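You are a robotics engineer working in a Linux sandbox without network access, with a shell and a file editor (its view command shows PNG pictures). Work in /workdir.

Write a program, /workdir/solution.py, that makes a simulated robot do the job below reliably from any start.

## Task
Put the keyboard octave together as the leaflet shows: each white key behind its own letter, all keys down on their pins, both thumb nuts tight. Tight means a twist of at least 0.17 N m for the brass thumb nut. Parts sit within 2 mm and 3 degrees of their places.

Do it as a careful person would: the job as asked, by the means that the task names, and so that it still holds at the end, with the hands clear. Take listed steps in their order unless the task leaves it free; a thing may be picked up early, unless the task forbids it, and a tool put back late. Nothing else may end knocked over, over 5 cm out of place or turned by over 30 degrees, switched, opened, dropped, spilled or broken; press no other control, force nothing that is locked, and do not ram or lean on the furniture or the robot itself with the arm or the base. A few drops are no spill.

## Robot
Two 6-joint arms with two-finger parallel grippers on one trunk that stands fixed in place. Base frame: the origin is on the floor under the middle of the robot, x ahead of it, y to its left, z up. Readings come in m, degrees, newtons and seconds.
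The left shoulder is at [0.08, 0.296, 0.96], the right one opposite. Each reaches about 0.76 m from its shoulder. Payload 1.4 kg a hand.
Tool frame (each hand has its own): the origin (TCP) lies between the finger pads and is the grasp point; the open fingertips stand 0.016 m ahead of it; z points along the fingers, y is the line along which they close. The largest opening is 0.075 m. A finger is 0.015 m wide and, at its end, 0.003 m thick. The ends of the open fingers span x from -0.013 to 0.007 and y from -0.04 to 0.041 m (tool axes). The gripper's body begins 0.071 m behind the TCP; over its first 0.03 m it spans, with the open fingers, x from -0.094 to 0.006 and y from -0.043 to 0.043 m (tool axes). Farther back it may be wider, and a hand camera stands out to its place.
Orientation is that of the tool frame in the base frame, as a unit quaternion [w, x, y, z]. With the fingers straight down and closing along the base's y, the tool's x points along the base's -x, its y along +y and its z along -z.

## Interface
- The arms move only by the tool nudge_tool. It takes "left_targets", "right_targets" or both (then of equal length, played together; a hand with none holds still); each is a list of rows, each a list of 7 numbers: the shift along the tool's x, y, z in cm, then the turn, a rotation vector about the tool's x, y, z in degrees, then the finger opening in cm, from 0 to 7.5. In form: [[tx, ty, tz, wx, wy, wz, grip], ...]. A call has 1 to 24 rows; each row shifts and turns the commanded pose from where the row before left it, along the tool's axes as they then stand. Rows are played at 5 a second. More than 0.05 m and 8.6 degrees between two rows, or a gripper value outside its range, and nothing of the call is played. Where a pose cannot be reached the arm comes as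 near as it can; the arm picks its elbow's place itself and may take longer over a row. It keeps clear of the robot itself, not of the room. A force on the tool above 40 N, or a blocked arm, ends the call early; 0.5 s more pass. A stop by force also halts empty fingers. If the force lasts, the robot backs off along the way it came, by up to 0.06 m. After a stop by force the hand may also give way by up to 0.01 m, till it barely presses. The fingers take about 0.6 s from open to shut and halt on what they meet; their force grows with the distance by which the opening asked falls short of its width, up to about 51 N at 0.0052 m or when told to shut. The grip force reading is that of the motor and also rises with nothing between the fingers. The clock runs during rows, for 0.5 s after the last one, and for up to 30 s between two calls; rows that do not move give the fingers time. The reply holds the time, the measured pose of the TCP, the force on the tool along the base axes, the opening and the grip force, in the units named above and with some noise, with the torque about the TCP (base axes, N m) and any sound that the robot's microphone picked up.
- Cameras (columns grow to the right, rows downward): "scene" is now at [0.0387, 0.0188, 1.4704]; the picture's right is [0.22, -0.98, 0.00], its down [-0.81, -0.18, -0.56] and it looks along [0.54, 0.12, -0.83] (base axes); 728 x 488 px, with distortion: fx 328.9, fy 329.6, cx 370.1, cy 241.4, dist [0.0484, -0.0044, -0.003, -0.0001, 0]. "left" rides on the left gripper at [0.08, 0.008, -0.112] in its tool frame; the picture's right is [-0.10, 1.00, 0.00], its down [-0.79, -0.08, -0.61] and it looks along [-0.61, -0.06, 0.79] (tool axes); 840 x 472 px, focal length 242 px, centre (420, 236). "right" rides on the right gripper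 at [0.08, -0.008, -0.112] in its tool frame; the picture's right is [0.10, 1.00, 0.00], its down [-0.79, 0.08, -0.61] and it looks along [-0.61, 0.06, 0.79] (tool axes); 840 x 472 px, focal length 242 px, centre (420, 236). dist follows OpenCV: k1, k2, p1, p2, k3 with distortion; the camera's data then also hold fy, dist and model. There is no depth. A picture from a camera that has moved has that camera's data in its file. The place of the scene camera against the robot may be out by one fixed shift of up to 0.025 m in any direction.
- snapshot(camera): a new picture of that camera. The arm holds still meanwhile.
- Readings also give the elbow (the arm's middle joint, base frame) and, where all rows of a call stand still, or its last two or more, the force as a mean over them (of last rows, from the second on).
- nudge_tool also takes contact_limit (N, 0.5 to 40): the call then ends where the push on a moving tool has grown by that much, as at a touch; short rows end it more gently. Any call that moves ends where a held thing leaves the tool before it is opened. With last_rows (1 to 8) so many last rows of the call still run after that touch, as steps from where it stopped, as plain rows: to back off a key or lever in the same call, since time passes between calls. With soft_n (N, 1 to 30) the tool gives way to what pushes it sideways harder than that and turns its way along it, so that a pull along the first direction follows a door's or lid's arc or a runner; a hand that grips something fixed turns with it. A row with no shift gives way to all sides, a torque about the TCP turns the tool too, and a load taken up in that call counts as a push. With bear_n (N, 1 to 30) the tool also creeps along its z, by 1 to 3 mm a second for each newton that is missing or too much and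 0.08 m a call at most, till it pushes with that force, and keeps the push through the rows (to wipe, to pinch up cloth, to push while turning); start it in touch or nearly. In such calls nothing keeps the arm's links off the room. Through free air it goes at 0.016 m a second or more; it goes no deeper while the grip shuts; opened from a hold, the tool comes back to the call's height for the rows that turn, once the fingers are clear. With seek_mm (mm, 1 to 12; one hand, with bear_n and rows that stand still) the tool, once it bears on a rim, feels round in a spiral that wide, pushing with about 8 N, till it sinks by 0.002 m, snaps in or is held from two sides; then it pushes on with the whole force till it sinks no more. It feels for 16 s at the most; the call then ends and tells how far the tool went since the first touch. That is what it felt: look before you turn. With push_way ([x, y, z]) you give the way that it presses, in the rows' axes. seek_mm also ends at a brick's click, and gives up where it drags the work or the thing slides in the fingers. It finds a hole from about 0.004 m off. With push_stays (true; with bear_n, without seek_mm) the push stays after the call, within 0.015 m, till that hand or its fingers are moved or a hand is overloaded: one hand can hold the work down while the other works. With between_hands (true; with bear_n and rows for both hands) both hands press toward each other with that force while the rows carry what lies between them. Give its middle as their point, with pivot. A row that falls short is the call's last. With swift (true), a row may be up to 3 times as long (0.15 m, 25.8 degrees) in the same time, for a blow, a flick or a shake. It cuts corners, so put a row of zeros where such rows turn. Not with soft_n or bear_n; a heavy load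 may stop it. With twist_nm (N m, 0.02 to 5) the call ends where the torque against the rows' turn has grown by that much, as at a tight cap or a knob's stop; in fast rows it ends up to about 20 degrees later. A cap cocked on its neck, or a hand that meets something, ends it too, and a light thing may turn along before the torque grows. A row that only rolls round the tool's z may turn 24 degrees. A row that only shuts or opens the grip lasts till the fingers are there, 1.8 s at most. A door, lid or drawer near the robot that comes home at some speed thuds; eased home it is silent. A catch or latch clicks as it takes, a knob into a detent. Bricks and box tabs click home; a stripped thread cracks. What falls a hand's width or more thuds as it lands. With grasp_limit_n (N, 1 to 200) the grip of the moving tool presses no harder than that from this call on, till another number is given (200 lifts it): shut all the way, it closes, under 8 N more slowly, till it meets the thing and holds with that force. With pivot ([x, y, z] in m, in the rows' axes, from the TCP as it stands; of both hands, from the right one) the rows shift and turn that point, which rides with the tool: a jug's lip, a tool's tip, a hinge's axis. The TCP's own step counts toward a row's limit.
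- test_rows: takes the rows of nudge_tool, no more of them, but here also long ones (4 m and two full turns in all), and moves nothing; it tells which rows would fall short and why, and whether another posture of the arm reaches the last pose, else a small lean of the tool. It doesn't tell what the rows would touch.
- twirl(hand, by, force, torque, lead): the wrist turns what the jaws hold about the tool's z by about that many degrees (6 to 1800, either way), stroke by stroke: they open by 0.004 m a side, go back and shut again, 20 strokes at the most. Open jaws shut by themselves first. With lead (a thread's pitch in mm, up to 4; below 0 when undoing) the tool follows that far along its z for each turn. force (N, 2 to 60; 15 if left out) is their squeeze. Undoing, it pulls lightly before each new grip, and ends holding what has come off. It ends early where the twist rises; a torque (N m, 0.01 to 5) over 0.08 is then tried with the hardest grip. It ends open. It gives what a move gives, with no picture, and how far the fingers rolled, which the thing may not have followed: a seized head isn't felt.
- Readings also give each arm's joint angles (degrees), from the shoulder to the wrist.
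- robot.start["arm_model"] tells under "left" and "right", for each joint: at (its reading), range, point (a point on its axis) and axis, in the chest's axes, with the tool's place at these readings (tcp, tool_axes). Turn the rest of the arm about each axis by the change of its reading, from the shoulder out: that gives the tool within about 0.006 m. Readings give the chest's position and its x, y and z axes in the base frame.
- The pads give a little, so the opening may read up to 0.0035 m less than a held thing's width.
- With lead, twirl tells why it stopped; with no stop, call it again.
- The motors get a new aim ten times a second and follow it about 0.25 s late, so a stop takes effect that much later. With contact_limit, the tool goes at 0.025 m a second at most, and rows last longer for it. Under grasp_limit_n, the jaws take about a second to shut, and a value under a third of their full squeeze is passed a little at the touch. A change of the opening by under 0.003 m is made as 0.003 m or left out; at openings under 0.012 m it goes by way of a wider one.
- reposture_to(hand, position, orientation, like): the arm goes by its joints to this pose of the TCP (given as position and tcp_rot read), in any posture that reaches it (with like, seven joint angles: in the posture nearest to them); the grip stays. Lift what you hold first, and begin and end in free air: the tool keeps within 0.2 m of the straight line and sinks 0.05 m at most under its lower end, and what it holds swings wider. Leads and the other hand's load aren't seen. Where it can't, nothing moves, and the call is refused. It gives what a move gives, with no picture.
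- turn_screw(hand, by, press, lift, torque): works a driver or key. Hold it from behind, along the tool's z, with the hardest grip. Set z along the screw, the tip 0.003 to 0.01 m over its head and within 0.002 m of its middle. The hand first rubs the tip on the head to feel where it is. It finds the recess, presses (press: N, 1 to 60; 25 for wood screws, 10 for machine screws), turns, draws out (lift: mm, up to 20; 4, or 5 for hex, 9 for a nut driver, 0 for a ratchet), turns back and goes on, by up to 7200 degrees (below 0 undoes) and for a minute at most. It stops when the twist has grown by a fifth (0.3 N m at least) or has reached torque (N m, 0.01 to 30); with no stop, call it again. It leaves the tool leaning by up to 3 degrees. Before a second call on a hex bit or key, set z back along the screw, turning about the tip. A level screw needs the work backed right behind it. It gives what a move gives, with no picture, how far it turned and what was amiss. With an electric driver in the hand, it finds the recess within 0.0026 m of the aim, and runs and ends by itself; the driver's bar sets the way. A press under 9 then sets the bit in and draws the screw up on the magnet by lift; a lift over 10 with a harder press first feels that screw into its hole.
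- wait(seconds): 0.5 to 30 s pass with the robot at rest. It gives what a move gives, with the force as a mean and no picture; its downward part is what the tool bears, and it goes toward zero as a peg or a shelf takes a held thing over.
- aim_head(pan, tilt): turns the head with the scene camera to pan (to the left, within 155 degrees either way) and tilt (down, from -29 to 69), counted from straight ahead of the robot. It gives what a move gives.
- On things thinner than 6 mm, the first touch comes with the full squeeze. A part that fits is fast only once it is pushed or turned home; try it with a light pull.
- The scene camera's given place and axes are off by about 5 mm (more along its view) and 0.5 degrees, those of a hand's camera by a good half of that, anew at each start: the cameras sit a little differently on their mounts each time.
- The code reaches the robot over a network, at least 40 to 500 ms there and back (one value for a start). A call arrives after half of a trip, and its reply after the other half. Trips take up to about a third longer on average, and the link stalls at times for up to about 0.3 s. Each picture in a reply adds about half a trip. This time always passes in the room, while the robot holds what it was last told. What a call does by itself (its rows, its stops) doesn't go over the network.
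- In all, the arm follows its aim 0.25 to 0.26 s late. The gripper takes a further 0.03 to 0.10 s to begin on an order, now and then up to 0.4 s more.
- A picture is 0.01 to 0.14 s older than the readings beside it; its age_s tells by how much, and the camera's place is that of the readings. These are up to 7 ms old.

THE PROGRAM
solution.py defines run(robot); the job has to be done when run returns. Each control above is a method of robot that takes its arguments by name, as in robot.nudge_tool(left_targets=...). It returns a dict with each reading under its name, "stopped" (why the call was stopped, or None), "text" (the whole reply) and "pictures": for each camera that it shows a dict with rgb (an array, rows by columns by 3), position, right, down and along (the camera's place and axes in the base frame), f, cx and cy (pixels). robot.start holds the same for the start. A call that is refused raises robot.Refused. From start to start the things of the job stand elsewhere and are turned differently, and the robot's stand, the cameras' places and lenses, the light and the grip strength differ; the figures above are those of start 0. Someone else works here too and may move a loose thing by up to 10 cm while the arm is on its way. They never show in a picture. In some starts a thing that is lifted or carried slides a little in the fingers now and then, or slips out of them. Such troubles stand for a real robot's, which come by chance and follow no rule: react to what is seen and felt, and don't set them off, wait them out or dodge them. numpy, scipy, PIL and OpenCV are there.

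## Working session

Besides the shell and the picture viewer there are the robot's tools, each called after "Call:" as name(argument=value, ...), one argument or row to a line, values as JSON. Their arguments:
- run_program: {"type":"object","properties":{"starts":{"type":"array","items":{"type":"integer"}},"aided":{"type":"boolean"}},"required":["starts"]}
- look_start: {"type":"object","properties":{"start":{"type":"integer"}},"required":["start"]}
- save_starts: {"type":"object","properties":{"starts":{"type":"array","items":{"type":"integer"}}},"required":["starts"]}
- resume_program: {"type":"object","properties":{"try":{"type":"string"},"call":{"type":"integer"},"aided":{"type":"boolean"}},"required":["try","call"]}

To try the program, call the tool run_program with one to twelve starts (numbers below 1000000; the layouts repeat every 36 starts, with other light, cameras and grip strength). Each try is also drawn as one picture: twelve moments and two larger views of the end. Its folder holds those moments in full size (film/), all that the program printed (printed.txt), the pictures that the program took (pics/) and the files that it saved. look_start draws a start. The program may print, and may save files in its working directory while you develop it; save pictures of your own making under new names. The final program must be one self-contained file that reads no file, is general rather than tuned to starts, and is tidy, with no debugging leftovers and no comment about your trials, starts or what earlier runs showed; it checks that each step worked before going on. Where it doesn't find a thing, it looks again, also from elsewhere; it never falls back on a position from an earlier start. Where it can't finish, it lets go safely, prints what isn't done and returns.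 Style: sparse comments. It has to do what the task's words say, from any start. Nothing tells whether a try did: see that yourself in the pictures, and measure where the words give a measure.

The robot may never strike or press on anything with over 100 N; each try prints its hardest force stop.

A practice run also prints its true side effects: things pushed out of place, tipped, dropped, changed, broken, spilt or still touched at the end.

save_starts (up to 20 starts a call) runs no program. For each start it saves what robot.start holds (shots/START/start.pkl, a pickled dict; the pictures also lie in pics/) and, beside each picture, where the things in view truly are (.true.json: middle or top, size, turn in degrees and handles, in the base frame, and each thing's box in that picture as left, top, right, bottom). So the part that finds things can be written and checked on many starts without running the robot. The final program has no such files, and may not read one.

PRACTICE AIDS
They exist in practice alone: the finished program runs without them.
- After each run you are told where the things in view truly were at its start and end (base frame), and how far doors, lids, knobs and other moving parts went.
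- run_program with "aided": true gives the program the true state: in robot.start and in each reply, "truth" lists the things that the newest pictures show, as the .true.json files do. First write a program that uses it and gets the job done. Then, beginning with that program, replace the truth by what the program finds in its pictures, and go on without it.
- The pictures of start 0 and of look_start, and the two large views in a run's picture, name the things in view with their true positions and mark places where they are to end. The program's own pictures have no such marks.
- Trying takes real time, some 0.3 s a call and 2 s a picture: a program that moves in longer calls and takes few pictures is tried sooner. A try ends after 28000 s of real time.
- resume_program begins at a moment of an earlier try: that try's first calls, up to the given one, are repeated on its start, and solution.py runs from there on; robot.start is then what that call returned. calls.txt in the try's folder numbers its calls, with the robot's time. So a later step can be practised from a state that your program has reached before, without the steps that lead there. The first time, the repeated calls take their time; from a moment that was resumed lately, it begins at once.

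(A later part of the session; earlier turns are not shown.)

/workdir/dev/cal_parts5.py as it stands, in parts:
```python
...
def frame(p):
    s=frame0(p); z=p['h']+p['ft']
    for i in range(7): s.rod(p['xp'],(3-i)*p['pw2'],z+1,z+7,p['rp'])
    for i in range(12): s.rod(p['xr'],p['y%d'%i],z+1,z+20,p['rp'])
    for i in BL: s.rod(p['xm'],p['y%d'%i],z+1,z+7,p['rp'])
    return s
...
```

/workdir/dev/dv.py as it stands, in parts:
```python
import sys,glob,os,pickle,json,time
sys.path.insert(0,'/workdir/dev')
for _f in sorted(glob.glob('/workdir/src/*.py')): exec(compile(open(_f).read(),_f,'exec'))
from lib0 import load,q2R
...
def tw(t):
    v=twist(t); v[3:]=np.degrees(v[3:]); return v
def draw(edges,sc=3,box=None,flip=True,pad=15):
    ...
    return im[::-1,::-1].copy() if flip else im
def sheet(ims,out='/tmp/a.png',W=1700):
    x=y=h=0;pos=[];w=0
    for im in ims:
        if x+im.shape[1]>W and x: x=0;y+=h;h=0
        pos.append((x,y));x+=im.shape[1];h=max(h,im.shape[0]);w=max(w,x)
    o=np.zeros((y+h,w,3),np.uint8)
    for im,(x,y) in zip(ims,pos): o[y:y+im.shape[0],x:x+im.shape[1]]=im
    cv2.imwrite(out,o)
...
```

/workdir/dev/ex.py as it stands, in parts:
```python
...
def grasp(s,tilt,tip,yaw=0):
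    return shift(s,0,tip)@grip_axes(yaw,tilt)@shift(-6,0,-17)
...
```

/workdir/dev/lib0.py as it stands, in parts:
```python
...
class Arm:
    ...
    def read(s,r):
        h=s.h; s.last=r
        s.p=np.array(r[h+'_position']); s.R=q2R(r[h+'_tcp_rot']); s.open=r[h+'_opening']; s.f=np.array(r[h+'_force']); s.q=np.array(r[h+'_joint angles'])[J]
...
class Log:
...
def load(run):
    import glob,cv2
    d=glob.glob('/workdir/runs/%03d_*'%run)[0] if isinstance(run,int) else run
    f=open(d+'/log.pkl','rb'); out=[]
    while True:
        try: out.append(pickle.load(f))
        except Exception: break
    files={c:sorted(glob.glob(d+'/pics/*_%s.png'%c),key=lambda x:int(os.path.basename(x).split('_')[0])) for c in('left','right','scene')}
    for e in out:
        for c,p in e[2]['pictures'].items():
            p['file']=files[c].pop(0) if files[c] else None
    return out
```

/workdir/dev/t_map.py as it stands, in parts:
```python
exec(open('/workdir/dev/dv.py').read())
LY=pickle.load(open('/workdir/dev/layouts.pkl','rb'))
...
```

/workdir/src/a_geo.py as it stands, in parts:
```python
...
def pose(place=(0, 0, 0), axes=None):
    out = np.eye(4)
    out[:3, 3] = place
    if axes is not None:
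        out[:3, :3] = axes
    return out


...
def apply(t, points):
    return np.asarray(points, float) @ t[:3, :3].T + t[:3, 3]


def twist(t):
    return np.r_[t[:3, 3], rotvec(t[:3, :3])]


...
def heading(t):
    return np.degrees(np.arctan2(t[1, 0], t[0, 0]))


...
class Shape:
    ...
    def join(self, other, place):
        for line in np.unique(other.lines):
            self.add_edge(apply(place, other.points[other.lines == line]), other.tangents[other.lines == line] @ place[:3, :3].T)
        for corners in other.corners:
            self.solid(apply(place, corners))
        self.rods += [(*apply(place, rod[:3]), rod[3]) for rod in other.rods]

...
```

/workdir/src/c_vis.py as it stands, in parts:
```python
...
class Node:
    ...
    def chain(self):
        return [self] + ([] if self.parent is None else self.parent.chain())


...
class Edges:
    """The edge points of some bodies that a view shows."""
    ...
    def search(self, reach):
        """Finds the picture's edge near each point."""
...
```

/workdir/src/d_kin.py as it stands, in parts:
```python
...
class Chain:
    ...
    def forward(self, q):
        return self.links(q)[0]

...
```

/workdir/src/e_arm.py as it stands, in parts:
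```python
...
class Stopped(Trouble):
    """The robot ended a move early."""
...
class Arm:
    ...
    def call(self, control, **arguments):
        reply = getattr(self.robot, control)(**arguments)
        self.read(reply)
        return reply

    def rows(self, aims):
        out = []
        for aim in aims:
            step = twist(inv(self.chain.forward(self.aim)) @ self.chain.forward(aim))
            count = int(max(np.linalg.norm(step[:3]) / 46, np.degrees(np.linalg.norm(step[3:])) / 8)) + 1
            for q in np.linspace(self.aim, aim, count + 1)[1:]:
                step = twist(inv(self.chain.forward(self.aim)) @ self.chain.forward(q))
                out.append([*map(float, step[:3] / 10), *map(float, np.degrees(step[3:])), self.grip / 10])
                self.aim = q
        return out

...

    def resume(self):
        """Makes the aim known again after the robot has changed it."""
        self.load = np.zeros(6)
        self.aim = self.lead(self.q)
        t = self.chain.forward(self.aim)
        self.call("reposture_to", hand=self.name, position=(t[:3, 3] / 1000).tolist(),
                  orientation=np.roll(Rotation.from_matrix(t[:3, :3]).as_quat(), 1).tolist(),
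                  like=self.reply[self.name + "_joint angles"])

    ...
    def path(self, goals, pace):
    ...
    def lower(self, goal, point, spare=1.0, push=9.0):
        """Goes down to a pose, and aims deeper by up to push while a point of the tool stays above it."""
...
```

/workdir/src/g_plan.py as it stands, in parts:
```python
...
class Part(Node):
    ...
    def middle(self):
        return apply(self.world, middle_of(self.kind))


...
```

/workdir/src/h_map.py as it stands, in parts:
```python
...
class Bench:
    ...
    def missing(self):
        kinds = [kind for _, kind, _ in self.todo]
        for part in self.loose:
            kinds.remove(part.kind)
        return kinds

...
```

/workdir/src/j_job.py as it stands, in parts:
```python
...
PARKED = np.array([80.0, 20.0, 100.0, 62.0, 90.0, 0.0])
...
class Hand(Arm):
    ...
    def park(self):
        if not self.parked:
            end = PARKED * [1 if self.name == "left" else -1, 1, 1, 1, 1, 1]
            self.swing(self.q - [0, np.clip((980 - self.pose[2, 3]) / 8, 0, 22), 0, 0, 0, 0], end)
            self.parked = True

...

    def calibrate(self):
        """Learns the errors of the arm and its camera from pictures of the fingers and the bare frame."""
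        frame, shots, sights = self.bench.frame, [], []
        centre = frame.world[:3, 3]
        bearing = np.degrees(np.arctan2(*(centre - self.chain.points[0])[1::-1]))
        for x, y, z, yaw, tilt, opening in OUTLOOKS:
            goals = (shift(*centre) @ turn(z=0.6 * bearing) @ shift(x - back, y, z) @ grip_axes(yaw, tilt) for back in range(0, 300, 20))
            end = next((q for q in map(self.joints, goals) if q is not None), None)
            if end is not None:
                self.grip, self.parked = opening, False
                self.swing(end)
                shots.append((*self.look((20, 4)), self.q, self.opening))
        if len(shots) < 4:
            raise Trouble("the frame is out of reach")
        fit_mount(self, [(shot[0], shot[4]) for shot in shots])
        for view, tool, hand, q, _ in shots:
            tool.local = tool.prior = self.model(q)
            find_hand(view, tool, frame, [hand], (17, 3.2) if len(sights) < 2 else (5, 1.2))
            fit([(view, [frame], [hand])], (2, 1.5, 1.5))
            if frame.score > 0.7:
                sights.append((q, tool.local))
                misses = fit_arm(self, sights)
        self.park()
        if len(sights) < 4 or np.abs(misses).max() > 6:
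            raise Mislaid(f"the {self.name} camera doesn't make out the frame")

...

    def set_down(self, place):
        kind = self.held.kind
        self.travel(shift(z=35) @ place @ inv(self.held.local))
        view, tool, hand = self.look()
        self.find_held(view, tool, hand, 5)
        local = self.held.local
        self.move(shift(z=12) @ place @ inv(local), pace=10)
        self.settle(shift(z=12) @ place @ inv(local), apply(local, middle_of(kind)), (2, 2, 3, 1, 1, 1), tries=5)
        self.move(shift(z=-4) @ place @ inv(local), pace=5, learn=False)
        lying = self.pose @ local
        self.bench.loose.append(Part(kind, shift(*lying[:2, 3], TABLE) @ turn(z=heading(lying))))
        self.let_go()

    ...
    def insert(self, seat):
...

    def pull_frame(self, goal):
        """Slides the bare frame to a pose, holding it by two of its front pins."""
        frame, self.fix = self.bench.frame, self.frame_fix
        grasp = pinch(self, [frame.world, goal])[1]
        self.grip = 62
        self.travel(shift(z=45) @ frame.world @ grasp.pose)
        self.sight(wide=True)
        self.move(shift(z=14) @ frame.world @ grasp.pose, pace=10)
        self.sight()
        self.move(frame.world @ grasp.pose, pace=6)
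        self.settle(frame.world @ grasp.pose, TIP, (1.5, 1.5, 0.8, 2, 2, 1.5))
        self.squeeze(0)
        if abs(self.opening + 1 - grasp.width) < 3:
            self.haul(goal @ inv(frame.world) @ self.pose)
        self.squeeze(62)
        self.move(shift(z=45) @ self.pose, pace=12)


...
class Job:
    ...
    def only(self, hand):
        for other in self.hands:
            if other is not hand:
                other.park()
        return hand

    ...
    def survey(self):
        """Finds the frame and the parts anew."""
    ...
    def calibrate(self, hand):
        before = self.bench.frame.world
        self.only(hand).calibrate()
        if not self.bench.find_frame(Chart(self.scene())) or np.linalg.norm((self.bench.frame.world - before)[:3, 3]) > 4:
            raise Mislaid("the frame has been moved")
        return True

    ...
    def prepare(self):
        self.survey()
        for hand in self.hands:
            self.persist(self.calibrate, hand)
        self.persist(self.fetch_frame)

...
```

```bash
cd /workdir && head -c 700 runs/011_start5/calls.txt; wc -l runs/011_start5/calls.txt; python3 -c "
import sys; sys.path.insert(0,'dev')
from lib0 import load; print(len(load(11)))"
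sed -i 's/^PARKED = .*/PARKED = np.array([78.0, 6.0, 92.0, 70.0, 90.0, 0.0])/; s/end = PARKED \* \[1 if self.name == "left" else -1/end = PARKED * [-1 if self.name == "left" else 1/' src/j_job.py
cat > dev/main.py <<'E'
import sys,glob,types,pickle,time,os,traceback
os.environ['OMP_NUM_THREADS']='1'
sys.path.insert(0,'/workdir/dev')
S=types.ModuleType('sol'); sys.modules['sol']=S
for _f in sorted(glob.glob('/workdir/src/*.py')): exec(compile(open(_f).read(),_f,'exec'),S.__dict__)
import numpy as np, cv2
from lib0 import Log
np.set_printoptions(suppress=True,linewidth=220,precision=2)
_src=open('/workdir/dev/dv.py').read(); exec(_src[_src.index('def tw('):_src.index('def sheet(')],S.__dict__); tw=S.tw
class G: n=0; t=0; depth=0; out=None; last=None; seat=None; t0=time.time(); pics=True; job=None
def say(*a):
    if G.out is None: G.out=open('trace.txt','a')
    print('%4d %4.0f'%(G.n,G.t),' '*G.depth,*a,file=G.out,flush=True)
class L2(Log):
    def put(s,name,kw,r):
        Log.put(s,name,kw,r); G.n+=name!='start'; G.t=r.get('t',G.t)
        if r.get('stopped'): say('STOPPED',r['stopped'])
        for line in r.get('text','').splitlines():
            if 'sound' in line.lower() or 'heard' in line.lower(): say('TEXT',line[:200])
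_fit=S.fit
def fit(scenes,*a):
    G.last=scenes[0]; return _fit(scenes,*a)
S.fit=fit
def overlay(tag):
    if G.pics and G.last:
        e=S.Edges(*G.last); e.search(1.5)
        if len(e.uv)>3: cv2.imwrite('d%04d_%s.jpg'%(G.n,tag),S.draw(e,2,flip=G.last[0].size[0]>800),[1,88])
def wrapm(cls,name,before=None,after=None,pic=False):
    f=getattr(cls,name)
    def g(self,*a,**k):
        if before: say(name,before(self,*a,**k))
        G.depth+=1; n=G.n
        try: r=f(self,*a,**k)
        except Exception as e:
            G.depth-=1; say(name,'RAISED',repr(e))
            if pic: overlay(name+'X')
            raise
        G.depth-=1
        if after:
            x=after(self,r,*a,**k)
            if x is not None: say(name+'=',x)
        if pic: overlay(name)
        return r
    setattr(cls,name,g)
def rel(h): return '' if h.held is None or G.seat is None else '%s'%tw(S.inv(G.seat)@h.pose@h.held.local)
def P(p): return '%s(%d,%d,%d)%.2f'%(p.kind,*p.middle[:2],S.heading(p.world),p.merit)
def setseat(h,seat): G.seat=seat; return h.held.kind
def setfix(h,*a): G.fix=h.fix; return ''
H,J=S.Hand,S.Job
wrapm(J,'survey',None,lambda j,r:'frame %s %.2f '%(tw(j.bench.frame.world)[[0,1,5]],j.bench.frame.score)+' '.join(map(P,j.bench.loose))+' missing %s'%j.bench.missing())
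wrapm(J,'carry',lambda j,part,leg,seat:'%s %s cost %.1f tilt %d at %s -> %s'%(P(part),leg[1].name,leg[0],leg[2].tilt,S.apply(leg[2].pose,S.TIP).round(),None if leg[4] is None else tw(leg[4])[[0,1,5]].round()),lambda j,r,*a:'%s real %.0f'%(r,time.time()-G.t0))
wrapm(H,'calibrate',None,lambda h,r:'%s off %s base %s'%(h.name,h.offsets,tw(h.base)))
wrapm(H,'locate',None,lambda h,r,part,reach:'%.2f/%d fix %s yaw %.1f'%(G.last[1][0].score,G.last[1][0].seen,h.fix[:3,3],S.heading(part.world)),True)
wrapm(H,'pick',None,lambda h,r,*a:r and 'open %.1f score %.2f in hand %s'%(h.opening,h.held.score,tw(h.grasp.pose@h.held.local)),True)
wrapm(H,'thread',setseat)
wrapm(H,'seat',lambda h,s:'')
wrapm(H,'sight',None,lambda h,r,*a,**k:'%s fr %.2f'%(rel(h),h.bench.frame.score)+('' if h.held is None else ' held %.2f %s'%(h.held.score,tw(h.grasp.pose@h.held.local)[[0,2,4]])),True)
for m in('settle','dip','lower'): wrapm(S.Arm,m,None,lambda h,r,*a,**k:'%s %s'%(r,rel(h)) if h.held is not None else None)
wrapm(H,'inspect',None,lambda h,r,*a:'%s %.2f'%(tw(r),G.last[1][0].score),True)
for m in('press','drag','pull_frame','set_down'): wrapm(H,m,lambda h,*a:h.name)
wrapm(S.Arm,'haul',lambda h,g:'open %.1f'%h.opening,lambda h,r,g:tw(S.inv(g)@h.pose))
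def save(job):
    r=job.robot
    for o in [job]+job.hands: o.robot=None
    keep=[h.reply for h in job.hands]
    for h in job.hands: h.reply={k:v for k,v in h.reply.items() if k!='pictures'}
    pickle.dump((job,G.n),open('ck%04d.pkl'%G.n,'wb'))
    for o in [job]+job.hands: o.robot=r
    say('checkpoint',G.n,len(job.bench.todo))
def restore(robot,path):
    job,G.n=pickle.load(open(path,'rb')); r=L2(robot)
    for o in [job]+job.hands: o.robot=r
    return job
_p=J.persist
def persist(self,*a): _p(self,*a); save(self)
J.persist=persist
def guarded(f):
    try: f()
    except Exception as e: say(traceback.format_exc()); print('ENDED',repr(e))
E
cat > solution.py <<'E'
exec(open('/workdir/dev/main.py').read())
def run(robot):
    job=S.Job(L2(robot))
    def work():
        job.prepare(); job.persist(job.fit_next); job.only(None)
    guarded(work)
E
```

```text
1 2.6 s nudge_tool
2 2.6 s snapshot
3 5.1 s nudge_tool
4 5.1 s snapshot
5 8.4 s nudge_tool
6 8.4 s snapshot
7 11.2 s nudge_tool
8 11.3 s snapshot
9 14.5 s nudge_tool
10 14.5 s snapshot
11 18.5 s nudge_tool
12 18.5 s snapshot
13 28.7 s nudge_tool
14 31.5 s nudge_tool
15 31.6 s snapshot
16 33.8 s nudge_tool
17 33.8 s snapshot
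18 36.9 s nudge_tool
19 37.0 s snapshot
20 39.8 s nudge_tool
21 39.9 s snapshot
22 43.1 s nudge_tool
23 43.1 s snapshot
24 47.4 s nudge_tool
25 47.4 s snapshot
26 58.5 s nudge_tool
27 60.8 s nudge_tool
28 60.9 s snapshot
29 62.6 s nudge_tool
30 62.7 s snapshot
31 64.6 s nudge_tool
32 65.8 s nudge_tool
33 67.1 s nudge_tool
34 69.1 s nudge_tool
35 69.2 s snapshot
36 73.0 s 225 runs/011_start5/calls.txt
226
```

Call:
run_program(
  starts=[0],
)

```text
start 0: the program ran to its end; ended at 166 s after 72 calls; force stops 0; side effects: none; picture: runs/012_start0/film.png
truly, at the start (base frame, m): red dot key middle [0.486, 0.339, 0.748], turned -93.0 degrees; orange dot key middle [0.681, 0.434, 0.748], turned -81.0 degrees; yellow dot key middle [0.511, 0.456, 0.748], turned -101.0 degrees; green dot key middle [0.462, 0.292, 0.748], turned -90.0 degrees; teal dot key middle [0.682, 0.342, 0.748], turned -85.0 degrees; blue dot key middle [0.65, 0.278, 0.748], turned -89.0 degrees; purple dot key middle [0.461, 0.397, 0.748], turned -87.0 degrees; black key middle [0.491, -0.05, 0.754], turned -94.0 degrees; black key middle [0.454, -0.094, 0.754], turned -89.0 degrees; black key middle [0.454, -0.139, 0.754], turned -84.0 degrees; black key middle [0.508, -0.177, 0.754], turned -93.0 degrees; black key middle [0.469, -0.217, 0.754], turned -99.0 degrees; cheek block middle [0.708, -0.191, 0.751], turned 8.0 degrees; cheek block middle [0.564, -0.273, 0.751], turned -80.0 degrees; stop rail middle [0.425, 0.15, 0.746], turned -90.0 degrees; brass thumb nut middle [0.607, -0.151, 0.747], turned -90.0 degrees
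truly, at the end (base frame, m): red dot key middle [0.486, 0.339, 0.748], turned -93.0 degrees; orange dot key middle [0.681, 0.434, 0.748], turned -81.0 degrees; yellow dot key middle [0.511, 0.456, 0.748], turned -101.0 degrees; green dot key middle [0.462, 0.292, 0.748], turned -90.0 degrees; teal dot key middle [0.682, 0.342, 0.748], turned -85.0 degrees; blue dot key middle [0.65, 0.278, 0.748], turned -89.0 degrees; black key middle [0.491, -0.05, 0.754], turned -94.0 degrees; black key middle [0.454, -0.094, 0.754], turned -89.0 degrees; black key middle [0.454, -0.139, 0.754], turned -84.0 degrees; black key middle [0.508, -0.177, 0.754], turned -93.0 degrees; black key middle [0.469, -0.217, 0.754], turned -99.0 degrees; cheek block middle [0.708, -0.191, 0.751], turned 8.0 degrees; cheek block middle [0.564, -0.273, 0.751], turned -80.0 degrees; stop rail middle [0.436, 0.013, 0.764], turned -62.0 degrees; brass thumb nut middle [0.607, -0.151, 0.747], turned -90.0 degrees; brass thumb nut middle [0.653, -0.207, 0.747], turned 164.0 degrees
Looking again: the right camera doesn't make out the frame.
ENDED Refused('row 1 steps farther than a row can; nothing moved')
```

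```bash
cd /workdir && cut -c1-420 runs/012_start0/trace.txt; cat > dev/sh.py <<'E'
import sys,glob,cv2,numpy as np
exec(open('/workdir/dev/dv.py').read())
d=glob.glob('/workdir/runs/%03d_*'%int(sys.argv[1]))[0]; sc=float(sys.argv[2]); ims=[]
for a in sys.argv[3:]:
    for f in sorted(glob.glob(d+'/'+a)):
        if f.endswith('json'): continue
        im=cv2.imread(f)
        if '/pics/' in f and 'scene' not in f: im=im[::-1,::-1].copy()
        im=cv2.resize(im,None,fx=sc,fy=sc,interpolation=cv2.INTER_AREA if sc<1 else cv2.INTER_CUBIC); cv2.putText(im,os.path.basename(f)[:-4],(4,14),0,.5,(255,0,255),1); ims.append(im)
sheet(ims)
E
ls runs/012_start0/pics | grep png | tr '\n' ' '; python3 dev/sh.py 12 0.75 'pics/*scene.png'
```

```text
   3    9  survey= frame [604.4  128.67   0.25] 0.90 A(653,286,0)0.00 G(685,350,4)0.00 F(465,301,0)0.00 E(513,464,-11)0.00 D(683,441,8)0.00 B(464,405,2)0.00 C(489,348,-3)0.00 black(513,-168,-3)0.39 black(502,-42,175)0.36 black(466,-207,172)0.32 black(417,-127,167)0.23 black(457,-84,0)0.14 rail(428,175,90)0.39 cheek(713,-182,98)0.56 cheek(569,-265,10)0.40 nut(613,-142,0)0.31 nut(659,-199,-1)0.26 missing []
  17   52  calibrate= left off [ 0.36 -0.35  0.81  0.59  2.69  1.32] base [ 8.28  6.29 -0.18  0.08 -0.1  -0.12]
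  18   52  checkpoint 18 17
  31   82  calibrate RAISED Mislaid("the right camera doesn't make out the frame")
  32   82  survey= frame [604.44 128.74   0.24] 0.92 A(653,285,0)0.00 G(685,349,5)0.00 E(513,464,-10)0.00 F(465,301,0)0.00 D(683,441,8)0.00 B(464,407,0)0.00 C(489,346,0)0.00 black(518,-168,178)0.24 black(473,-208,-9)0.22 black(493,-41,-4)0.18 black(412,32,-12)0.14 black(349,247,-10)0.11 rail(429,158,90)0.56 cheek(713,-182,98)0.57 cheek(569,-265,10)0.41 nut(613,-142,0)0.29 nut(658,-199,-1)0.25 missing []
  45  120  calibrate= right off [ 0.55  0.66 -0.09  0.5   1.13  1.92] base [ 7.61  3.2   4.11 -0.08  0.01  0.04]
  46  120  checkpoint 46 17
  46  120  carry rail(429,158,90)0.56 left cost 9.3 tilt 20 at [-55.   0.   4.] -> [324. -56. -45.]
  49  128    locate= 1.00/207 fix [2.67 0.59 0.55] yaw -89.9
  51  130    locate= 1.00/203 fix [3.08 1.4  0.48] yaw -89.9
  56  137   pick= open 16.7 score 0.90 in hand [-0.37 -0.01  0.8  -0.02 -0.23  0.2 ]
  56  137   set_down left
  64  148    settle= None 
  71  165  carry= False real 141
  71  165  carry rail(377,-4,-63)0.00 right cost 9.3 tilt 20 at [-55.   0.   4.] -> [292.  88.  75.]
  71  165  carry RAISED Refused('row 1 steps farther than a row can; nothing moved')
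  71  165  Traceback (most recent call last):
  File "<string>", line 78, in guarded
  File "solution.py", line 5, in work
    job.prepare(); job.persist(job.fit_next); job.only(None)
    ~~~~~~~~~~~^^
  File "/workdir/src/j_job.py", line 461, in prepare
    self.persist(self.fetch_frame)
    ~~~~~~~~~~~~^^^^^^^^^^^^^^^^^^
  File "<string>", line 75, in persist
  File "/workdir/src/j_job.py", line 447, in persist
    if step(*arguments):
       ~~~~^^^^^^^^^^^^
  File "/workdir/src/j_job.py", line 425, in fetch_frame
    return self.carry(part, leg, None)
           ~~~~~~~~~~^^^^^^^^^^^^^^^^^
  File "<string>", line 33, in g
  File "/workdir/src/j_job.py", line 372, in carry
    if not self.only(hand).pick(part, grasp):
           ~~~~~~~~~^^^^^^
  File "/workdir/src/j_job.py", line 328, in only
    other.park()
    ~~~~~~~~~~^^
  File "/workdir/src/j_job.py", line 57, in park
    self.swing(self.q - [0, np.clip((980 - self.pose[2, 3]) / 8, 0, 22), 0, 0, 0, 0], end)
    ~~~~~~~~~~^^^^^^^^^^^^^^^^^^^^^^^^^^^^^^^^^^^^^^^^^^^^^^^^^^^^^^^^^^^^^^^^^^^^^^^^^^^^
  File "/workdir/src/e_arm.py", line 151, in swing
    self.follow(path[1:])
    ~~~~~~~~~~~^^^^^^^^^^
  File "/workdir/src/e_arm.py", line 125, in follow
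    self.play(aims + aims[-1:] + [self.lead(last)], **options)
    ~~~~~~~~~^^^^^^^^^^^^^^^^^^^^^^^^^^^^^^^^^^^^^^^^^^^^^^^^^
  File "/workdir/src/e_arm.py", line 100, in play
    reply = self.call("nudge_tool", **{self.name + "_targets": part.tolist()}, **options)
  File "/workdir/src/e_arm.py", line 82, in call
    reply = getattr(self.robot, control)(**arguments)
  File "/workdir/dev/lib0.py", line 76, in call
    r=fn(**kw); s.put(name,kw,r); return r
    return self._answer()
           ~~~~~~~~~~~~^^
Refused: row 1 steps farther than a row can; nothing moved

000_left.png 000_right.png 000_scene.png 004_scene.png 007_left.png 009_left.png 012_left.png 014_left.png 017_left.png 019_left.png 023_scene.png 025_right.png 028_right.png 030_right.png 033_right.png 035_right.png 038_right.png 041_scene.png 044_right.png 046_right.png 049_right.png 051_right.png 054_right.png 056_right.png 059_scene.png 063_left.png 065_left.png 071_left.png 073_left.png 
```

View /tmp/a.png

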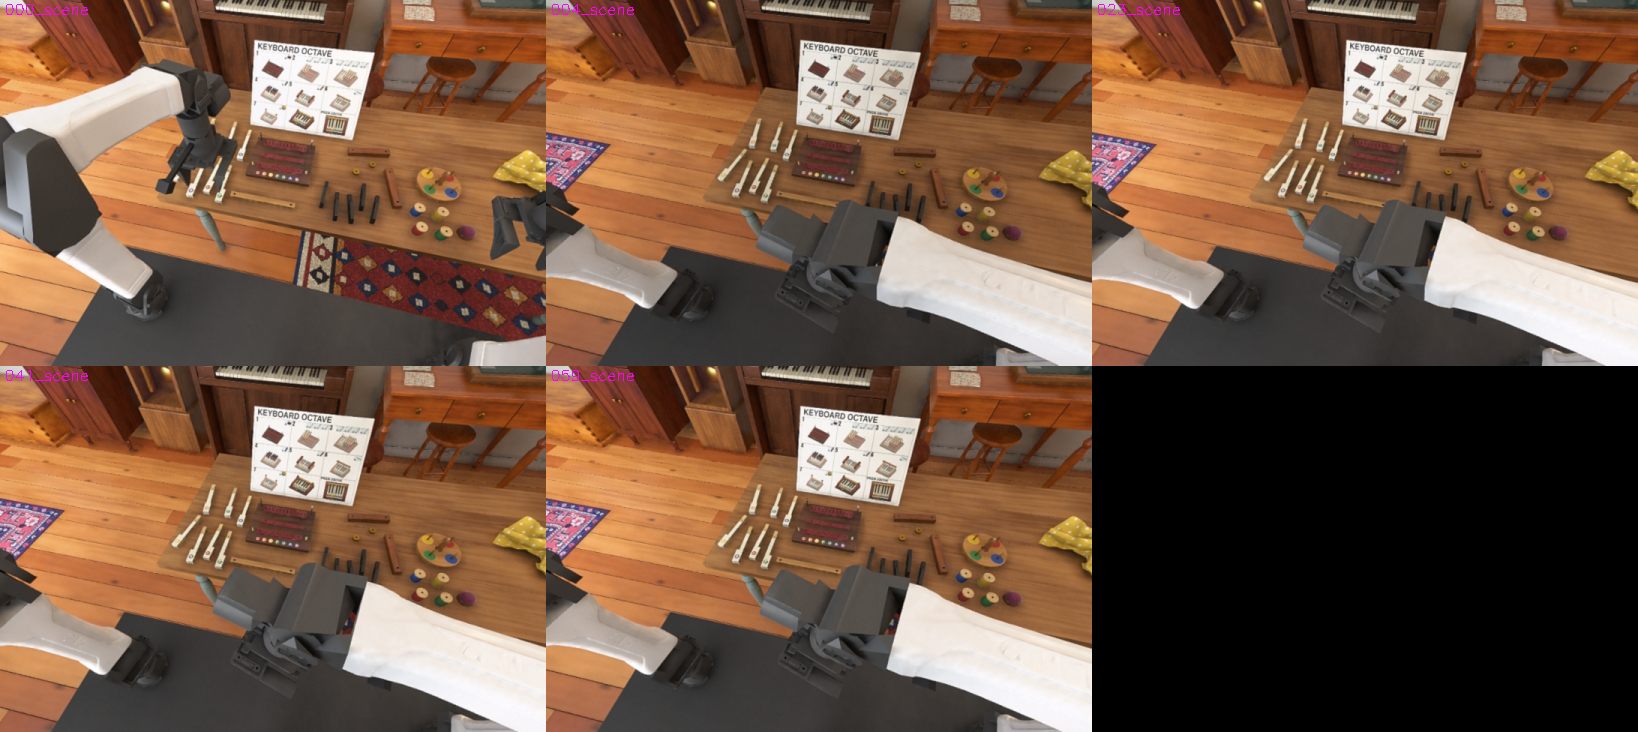

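```bash
cd /workdir && python3 -c "
import sys,re; sys.path.insert(0,'dev')
from lib0 import load
L=load(12)
for i in (56,57,59,69,70,71): print(i,L[i][0],[k for k in L[i][2] if not k.startswith(('left','right'))],re.sub(r'(left|right)_[a-z_ ]+: [^\n]*\n','',L[i][2]['text'])[:500])
print(L[57][2]['text'])
"
```

```text
56 snapshot ['stopped', 'text', 'taken', 'pictures'] taken
57 nudge_tool ['stopped', 'text', 't', 'chest position', 'chest axes', 'head pan, tilt', 'pictures'] t: 140.0
left hand out of reach, approached as far as the arm can: row 11 (row 11: the arm would meet the other arm; short by 0.034 m and 5.0 degrees)
left joints allow a turn about the tool's z of: [0.0, -130.0]
chest position: [0.0, 0.0002, 0.9599]
chest axes: [[1.0, 0.0, 0.0], [0.0, 1.0, 0.0], [0.0, 0.0, 1.0]]
head pan, tilt: [12.5, 56.1]
59 nudge_tool ['stopped', 'text', 't', 'chest position', 'chest axes', 'head pan, tilt', 'pictures'] t: 141.9
left hand out of reach, approached as far as the arm can: row 6 (row 6: the arm would meet the other arm; short by 0.005 m and 1.0 degrees)
left joints allow a turn about the tool's z of: [0.0, -140.0]
chest position: [0.0, 0.0002, 0.9599]
chest axes: [[1.0, 0.0, 0.0], [0.0, 1.0, 0.0], [0.0, 0.0, 1.0]]
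head pan, tilt: [12.5, 56.1]
69 nudge_tool ['stopped', 'text', 't', 'chest position', 'chest axes', 'head pan, tilt', 'pictures'] t: 162.8
left joints allow a turn about the tool's z of: [70.0, -170.0]
chest position: [0.0, 0.0002, 0.9599]
chest axes: [[1.0, 0.0, 0.0], [0.0, 1.0, 0.0], [0.0, 0.0, 1.0]]
head pan, tilt: [12.5, 56.1]
70 nudge_tool ['stopped', 'text', 't', 'chest position', 'chest axes', 'head pan, tilt', 'pictures'] t: 164.2
left joints allow a turn about the tool's z of: [70.0, -170.0]
chest position: [0.0, 0.0002, 0.9599]
chest axes: [[1.0, 0.0, 0.0], [0.0, 1.0, 0.0], [0.0, 0.0, 1.0]]
head pan, tilt: [12.5, 56.1]
71 nudge_tool ['stopped', 'text', 't', 'chest position', 'chest axes', 'head pan, tilt', 'pictures'] t: 165.3
left hand out of reach, approached as far as the arm can: row 3 (row 3: joint 4 at its end (1 is at the shoulder); short by 0.008 m and 1.0 degrees)
left joints allow a turn about the tool's z of: [40.0, 0.0]
chest position: [0.0, 0.0002, 0.9599]
chest axes: [[1.0, 0.0, 0.0], [0.0, 1.0, 0.0], [0.0, 0.0, 1.0]]
head pan, tilt: [12.5, 56.1]
t: 140.0
left_position: [0.3257, 0.0132, 0.8166]
left_tcp_rot: [0.156, 0.476, 0.861, -0.092]
left_force: [5.0, -3.1, -1.5]
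left_moment: [0.06, 0.07, -0.13]
left_opening: 0.0167
left_grip_force: 51.1
left_joint angles: [46.4, 26.5, 0.0, 110.8, 22.4, 85.4, -10.7]
left_elbow: [0.155, 0.2, 1.196]
left hand out of reach, approached as far as the arm can: row 11 (row 11: the arm would meet the other arm; short by 0.034 m and 5.0 degrees)
right_position: [0.1235, -0.0034, 1.0059]
right_tcp_rot: [0.085, -0.626, 0.773, 0.068]
right_force: [0.4, 0.3, 0.7]
right_moment: [-0.05, -0.03, 0.0]
right_opening: 0.0749
right_grip_force: 0.1
right_joint angles: [78.0, 5.1, 0.0, 92.4, 70.0, 90.1, 0.0]
right_elbow: [0.0689, -0.2569, 1.223]
left joints allow a turn about the tool's z of: [0.0, -130.0]
chest position: [0.0, 0.0002, 0.9599]
chest axes: [[1.0, 0.0, 0.0], [0.0, 1.0, 0.0], [0.0, 0.0, 1.0]]
head pan, tilt: [12.5, 56.1]
```

```bash
cd /workdir && cat > dev/sub.py <<'E'
def sub(p,a,b,n=1):
    p='/workdir/src/'+p; s=open(p).read(); assert a in s,(p,a); open(p,'w').write(s.replace(a,b,n))
def rep(p,a,b,new):
    p='/workdir/src/'+p; s=open(p).read(); i=s.index(a); j=s.index(b,i+1) if b else len(s); open(p,'w').write(s[:i]+new+s[j:])
E
python3 - <<'E'
exec(open('/workdir/dev/sub.py').read())
sub('j_job.py','PARKED = np.array([78.0','PARKED = np.array([-78.0')
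sub('j_job.py','''            end = PARKED * [-1 if self.name == "left" else 1, 1, 1, 1, 1, 1]
''','')
sub('j_job.py','0, 0, 0, 0], end)','0, 0, 0, 0], PARKED)')
rep('e_arm.py','    def rows(','    def resume(','''    def rows(self, start, end):
        step = twist(inv(self.chain.forward(start)) @ self.chain.forward(end))
        count = int(max(np.linalg.norm(step[:3]) / 49, np.degrees(np.linalg.norm(step[3:])) / 8.5)) + 1
        if count == 1:
            return [[*step[:3] / 10, *np.degrees(step[3:]), self.grip / 10]]
        stops = np.linspace(start, end, count + 1)
        return [row for a, b in zip(stops, stops[1:]) for row in self.rows(a, b)]

    def play(self, aims, **options):
        rows = np.array([row for a, b in zip([self.aim, *aims], aims) for row in self.rows(a, b)])
        for part in np.array_split(rows, (len(rows) + 23) // 24):
            reply = self.call("nudge_tool", **{self.name + "_targets": part.tolist()}, **options)
            if reply["stopped"] or "out of reach" in reply["text"]:
                self.resume()
                raise Stopped(f"the {self.name} arm stopped ({reply['stopped'] or 'out of reach'})")
        self.aim = aims[-1]

''')
E
sed -i "s/if 'sound' in line.lower() or 'heard' in line.lower()/if any(w in line.lower() for w in ('sound','heard','out of reach'))/" dev/main.py
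```

```text
(no output)
```

Call:
run_program(
  starts=[0],
)

```text
start 0: the program ran to its end; ended at 271 s after 137 calls; force stops 0; side effects: none; picture: runs/013_start0/film.png
truly, at the start (base frame, m): red dot key middle [0.486, 0.339, 0.748], turned -93.0 degrees; orange dot key middle [0.681, 0.434, 0.748], turned -81.0 degrees; yellow dot key middle [0.511, 0.456, 0.748], turned -101.0 degrees; green dot key middle [0.462, 0.292, 0.748], turned -90.0 degrees; teal dot key middle [0.682, 0.342, 0.748], turned -85.0 degrees; blue dot key middle [0.65, 0.278, 0.748], turned -89.0 degrees; purple dot key middle [0.461, 0.397, 0.748], turned -87.0 degrees; black key middle [0.491, -0.05, 0.754], turned -94.0 degrees; black key middle [0.454, -0.094, 0.754], turned -89.0 degrees; black key middle [0.454, -0.139, 0.754], turned -84.0 degrees; black key middle [0.508, -0.177, 0.754], turned -93.0 degrees; black key middle [0.469, -0.217, 0.754], turned -99.0 degrees; cheek block middle [0.708, -0.191, 0.751], turned 8.0 degrees; cheek block middle [0.564, -0.273, 0.751], turned -80.0 degrees; stop rail middle [0.425, 0.15, 0.746], turned -90.0 degrees; brass thumb nut middle [0.607, -0.151, 0.747], turned -90.0 degrees
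truly, at the end (base frame, m): red dot key middle [0.468, 0.192, 0.773], turned -92.0 degrees; orange dot key middle [0.681, 0.434, 0.748], turned -81.0 degrees; yellow dot key middle [0.511, 0.456, 0.748], turned -101.0 degrees; green dot key middle [0.462, 0.292, 0.748], turned -90.0 degrees; teal dot key middle [0.682, 0.342, 0.748], turned -85.0 degrees; blue dot key middle [0.65, 0.278, 0.748], turned -89.0 degrees; purple dot key middle [0.461, 0.397, 0.748], turned -87.0 degrees; black key middle [0.491, -0.05, 0.754], turned -94.0 degrees; black key middle [0.454, -0.094, 0.754], turned -89.0 degrees; black key middle [0.454, -0.139, 0.754], turned -84.0 degrees; black key middle [0.508, -0.177, 0.754], turned -93.0 degrees; black key middle [0.469, -0.217, 0.754], turned -99.0 degrees; cheek block middle [0.708, -0.191, 0.751], turned 8.0 degrees; cheek block middle [0.564, -0.273, 0.751], turned -80.0 degrees; stop rail middle [0.62, -0.082, 0.746], turned -150.0 degrees; brass thumb nut middle [0.607, -0.151, 0.747], turned -90.0 degrees
Looking again: the right camera doesn't make out the frame.
```

```bash
cd /workdir && grep -v '^  File\|^    [a-z~ ]' runs/013_start0/trace.txt | cut -c1-420; tail -12 runs/013_start0/trace.txt | cut -c1-200
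```

```text
   3    8  survey= frame [604.29 128.97   0.21] 0.92 A(653,286,0)0.00 G(685,350,4)0.00 F(465,301,0)0.00 D(683,441,8)0.00 E(513,464,-11)0.00 C(489,348,-3)0.00 B(464,406,2)0.00 black(486,-40,175)0.48 black(457,-84,0)0.46 black(473,-208,-9)0.40 black(512,-168,-3)0.40 black(458,-130,6)0.32 rail(428,158,90)0.51 cheek(713,-182,98)0.57 cheek(569,-265,10)0.37 nut(612,-142,0)0.36 nut(659,-199,-1)0.31 missing []
  17   52  calibrate= left off [ 0.15 -0.45  0.87  0.63  2.75  1.05] base [ 8.26  2.45 -0.39 -0.04 -0.1  -0.09]
  18   52  checkpoint 18 17
  33   87  calibrate RAISED Mislaid("the right camera doesn't make out the frame")
  34   87  survey= frame [604.35 129.04   0.2 ] 0.93 G(685,349,4)0.00 A(653,285,0)0.00 F(465,301,0)0.00 D(683,442,8)0.00 C(489,347,0)0.00 B(464,407,0)0.00 E(513,465,-12)0.00 black(488,-40,175)0.47 black(457,-84,0)0.46 black(512,-168,-3)0.39 black(473,-208,-9)0.38 black(458,-130,6)0.34 rail(428,158,90)0.53 cheek(713,-182,98)0.55 cheek(569,-265,10)0.38 nut(612,-142,0)0.35 nut(658,-199,-1)0.32 missing []
  49  130  calibrate= right off [0.62 0.47 0.19 0.34 1.18 2.04] base [ 8.69  3.2   2.58 -0.06 -0.05  0.05]
  50  130  checkpoint 50 17
  50  130  carry rail(428,158,90)0.53 right cost 11.5 tilt 28 at [-55.   0.   4.] -> [628. -72.  30.]
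  53  139    locate= 0.99/194 fix [ 1.82  0.32 -2.23] yaw 90.6
  55  141    locate= 0.99/163 fix [ 1.33  0.88 -1.92] yaw 90.5
  60  148   pick= open 16.7 score 0.98 in hand [ 0.46 -0.11 -0.98  0.   -0.13 -0.36]
  60  148   set_down right
  66  158    settle= None 
  70  165  carry= False real 125
  72  173  pull_frame left
  74  178   sight=  fr 0.88
  76  181   sight=  fr 0.93
  79  185   haul open 49.8
 102  212   haul= [ 2.15  2.01 -0.04 -0.38  0.58  0.05]
 107  222  survey= frame [460.35 131.59  -1.37] 0.93 A(653,285,0)0.00 G(685,349,4)0.00 F(465,301,0)0.00 D(683,442,8)0.00 C(489,347,0)0.00 B(464,407,0)0.00 E(513,465,-12)0.00 black(488,-40,175)0.48 black(457,-84,0)0.47 black(473,-208,-9)0.43 black(512,-168,-3)0.41 black(458,-130,6)0.34 rail(625,-73,29)0.36 cheek(713,-182,98)0.55 cheek(569,-265,10)0.39 nut(612,-142,0)0.34 nut(658,-199,-1)0.29 missing []
 107  222  checkpoint 107 17
 107  222  carry C(489,347,0)0.00 left cost 0.4 tilt 20 at [-25.   0.   4.] -> None
 109  234    locate= 1.00/131 fix [ 2.58 -2.57 -0.06] yaw -3.2
 111  236    locate= 0.99/92 fix [ 2.77 -2.95  0.84] yaw -3.1
 115  242   pick= open 11.8 score 0.92 in hand [ 0.76 -0.09  0.85  0.21 -0.17 -0.21]
 115  242   thread C
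 117  246    sight= [-1.79  2.95 35.52 -0.1   0.55  0.65] fr 0.93 held 0.95 [ 0.73  0.92 -0.15]
 119  249    settle= None [ 1.21 -0.34 26.07 -0.2   0.07  0.06]
 120  249    sight= [ 0.99 -0.82 25.98  0.11  0.18  0.11] fr 0.94 held 0.94 [ 0.68  0.93 -0.11]
 122  251    settle= None [ 1.09 -0.4  26.02  0.37  0.14 -0.12]
 123  251    sight= [ 1.11 -0.25 26.15  0.43  0.15 -0.07] fr 0.92 held 0.94 [ 0.68  0.91 -0.09]
 124  253    dip= True [-0.48 -0.25 20.97  0.54  0.72 -0.1 ]
 125  253    sight= [-0.43  0.03 21.17  0.62  0.68 -0.07] fr 0.92 held 0.93 [ 0.66  0.91 -0.08]
 125  253   seat 
 127  256    settle= None [-0.55 -0.03 18.67  0.43  0.41  0.05]
 128  256    sight= [-0.34 -0.32 18.81  0.47  0.34  0.02] fr 0.91 held 0.95 [ 0.64  0.94 -0.07]
 129  258    lower= True [ 0.26  0.47  0.91 -0.02 -0.02  0.  ]
 130  258    sight= [ 0.39  0.21  0.17 -0.34  0.09 -0.33] fr 0.89 held 0.95 [ 0.63  0.89 -0.04]
 135  264    sight=  fr 0.93
 135  264   inspect= [ 0.09 -0.08 -0.37  0.04 -0.22 -0.32] 0.95
 135  264  carry= True real 204
 135  264  checkpoint 135 16
 123  251    sight= [ 1.11 -0.25 26.15  0.43  0.15 -0.07] fr 0.92 held 0.94 [ 0.68  0.91 -0.09]
 124  253    dip= True [-0.48 -0.25 20.97  0.54  0.72 -0.1 ]
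 125  253    sight= [-0.43  0.03 21.17  0.62  0.68 -0.07] fr 0.92 held 0.93 [ 0.66  0.91 -0.08]
 125  253   seat 
 127  256    settle= None [-0.55 -0.03 18.67  0.43  0.41  0.05]
 128  256    sight= [-0.34 -0.32 18.81  0.47  0.34  0.02] fr 0.91 held 0.95 [ 0.64  0.94 -0.07]
 129  258    lower= True [ 0.26  0.47  0.91 -0.02 -0.02  0.  ]
 130  258    sight= [ 0.39  0.21  0.17 -0.34  0.09 -0.33] fr 0.89 held 0.95 [ 0.63  0.89 -0.04]
 135  264    sight=  fr 0.93
 135  264   inspect= [ 0.09 -0.08 -0.37  0.04 -0.22 -0.32] 0.95
 135  264  carry= True real 204
 135  264  checkpoint 135 16
```

View /workdir/runs/013_start0/film.png

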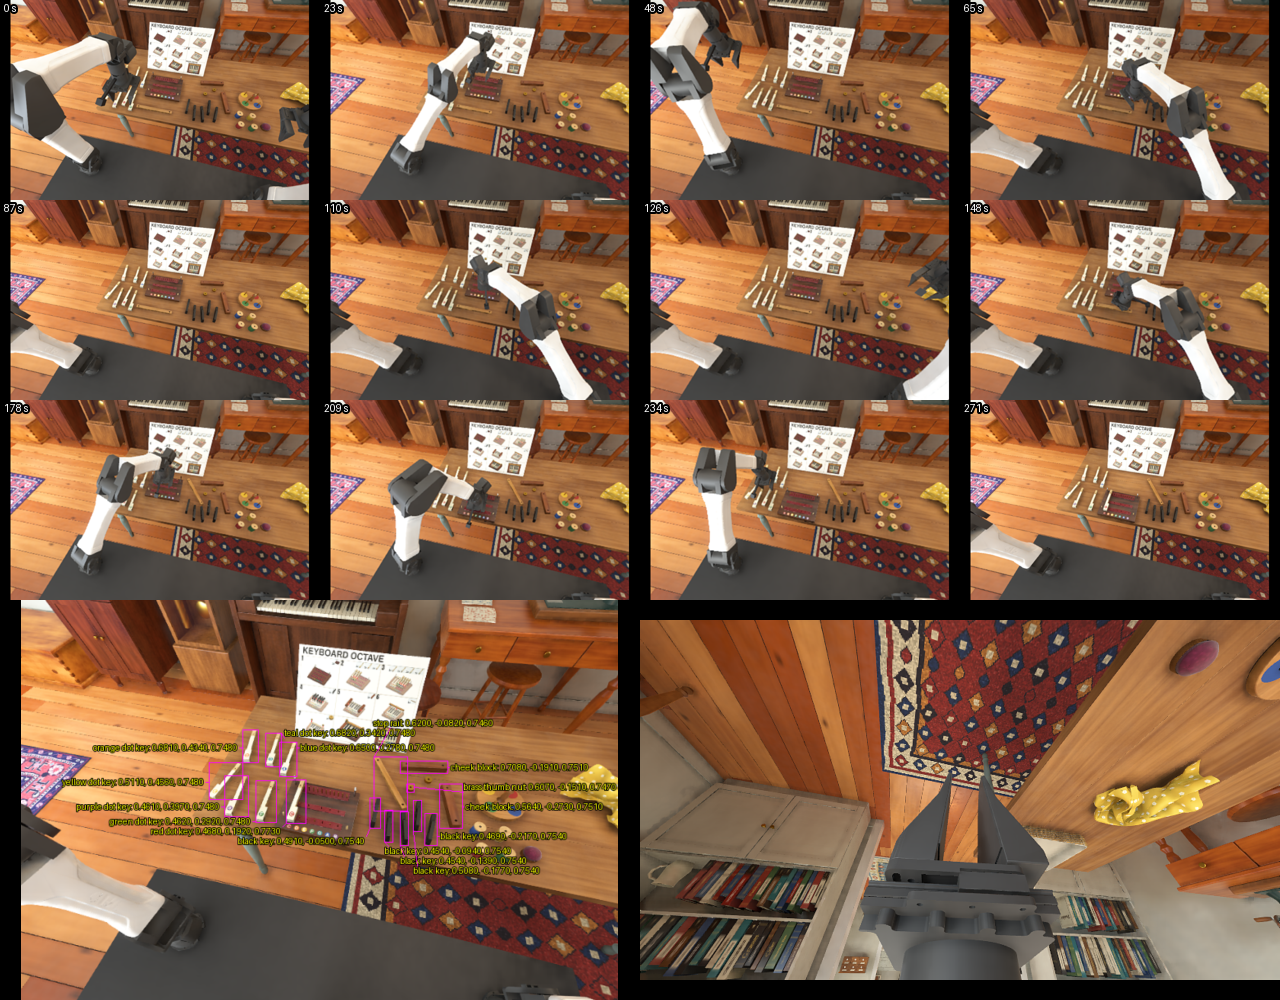

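```bash
cd /workdir && cat > dev/replay.py <<'E'
exec(open('/workdir/dev/main.py').read())
from lib0 import load
class Done(Exception): pass
class Replay:
    Refused=KeyError
    def __init__(s,run,at=0):
        s.L=load(run); s.i=at; s.start=s.get(0)
    def get(s,i):
        r=dict(s.L[i][2]); r['pictures']={c:dict(p,rgb=cv2.imread(p['file'])[:,:,::-1].copy()) for c,p in r['pictures'].items()}; return r
    def __getattr__(s,name):
        def call(**kw):
            s.i+=1
            if s.i>=len(s.L) or s.L[s.i][0]!=name: raise Done(s.i)
            G.n+=1; return s.get(s.i)
        return call
def replay(run,ck=None,base=0):
    os.makedirs('/tmp/rp',exist_ok=True); os.chdir('/tmp/rp'); G.out=sys.stdout; J.persist=_p
    if ck is None: return S.Job(Replay(run))
    job,G.n=pickle.load(open(glob.glob('/workdir/runs/%03d_*/ck%04d.pkl'%(run,ck))[0],'rb')); r=Replay(run,G.n-base)
    for o in [job]+job.hands: o.robot=r
    return job
E
cat > /tmp/t3.py <<'E'
exec(open('/workdir/dev/replay.py').read())
job=replay(13,18); h=job.hands[1]
fh=S.find_hand
def f2(view,tool,frame,*a):
    fh(view,tool,frame,*a); print('fh %.2f %d'%(frame.score,frame.seen),tw(S.inv(tool.prior)@tool.local)); G.n+=1; G.last=(view,[frame],a[0]); overlay('cal')
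S.find_hand=f2
fa=S.fit_arm
def f3(*a): m=fa(*a); print(m[-6:],np.abs(m).max()); return m
S.fit_arm=f3
try: job.calibrate(h)
except Exception as e: print(repr(e))
print(tw(h.mount))
job.survey(); job.calibrate(h); print(tw(h.mount))
E
OMP_NUM_THREADS=1 python3 /tmp/t3.py | cut -c1-150
```

```text
fh 0.93 320 [-4.76  4.07  3.43  1.28  0.34  1.17]
[-0.02  0.02 -0.    0.05  0.02  0.03] 0.050666841314737754
fh 0.88 464 [-0.76  0.34 -0.29  0.39  0.02  0.29]
[-0.01  0.27 -0.03  0.68 -0.24  0.69] 0.6891168553651572
fh 0.88 134 [-4.57 -1.55 -8.47 -0.57  2.79  0.88]
[-2.42 -0.69 -7.07 -1.89  8.84  1.9 ] 8.844182105488764
fh 0.95 880 [ 0.79  0.02 -0.5  -0.03 -0.21 -0.09]
[ 0.45  0.09 -0.17 -0.06  0.02 -0.22] 9.58195277802865
fh 0.86 332 [-0.44  0.21 -0.45  0.3   0.13 -0.19]
[-0.25  0.29 -0.35  0.77  0.34 -0.45] 9.45257738800831
fh 0.96 380 [-0.01 -1.84  0.32 -0.4   0.02 -0.34]
[-0.28 -0.91  0.16 -1.39 -0.07 -0.98] 9.664633165863085
  39    0  calibrate RAISED Mislaid("the right camera doesn't make out the frame")
Mislaid("the right camera doesn't make out the frame")
[  78.11  -11.72 -111.39  -30.33  -27.9    81.17]
  40    0  survey= frame [604.35 129.04   0.2 ] 0.93 G(685,349,4)0.00 A(653,285,0)0.00 F(465,301,0)0.00 D(683,442,8)0.00 C(489,347,0)0.00 B(464,407,0)
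fh 0.94 372 [ 0.24 -0.05 -0.11 -0.13  0.01 -0.19]
[-0.02  0.02 -0.01  0.05  0.03  0.03] 0.051420439512384064
fh 0.91 414 [ 1.12  0.2   0.1  -0.1  -0.24  0.1 ]
[ 0.53  0.25  0.19  0.08 -0.48  0.15] 0.5305941059898487
fh 0.90 265 [-2.49 -2.66 -0.57 -0.67  0.23 -0.04]
[-1.62 -1.61 -0.21 -2.52  0.28 -0.1 ] 2.517398974533805
fh 0.94 823 [ 0.56 -0.87 -0.09  0.24  0.01  0.15]
[ 0.29 -0.27  0.02  0.35  0.    0.45] 2.473779290394948
fh 0.91 341 [ 0.52  0.52 -0.16  0.25  0.05  0.27]
[ 0.21  0.31 -0.12  0.74  0.    0.84] 2.796984346710585
fh 0.95 414 [-1.17  0.06 -0.3  -0.3   0.11 -0.04]
[-0.84  0.12 -0.32 -0.88  0.31 -0.07] 2.621895181313351
  61    0  calibrate= right off [0.62 0.47 0.19 0.34 1.18 2.04] base [ 8.69  3.2   2.58 -0.06 -0.05  0.05]
[  77.99  -11.65 -111.35  -30.31  -27.89   81.2 ]
```

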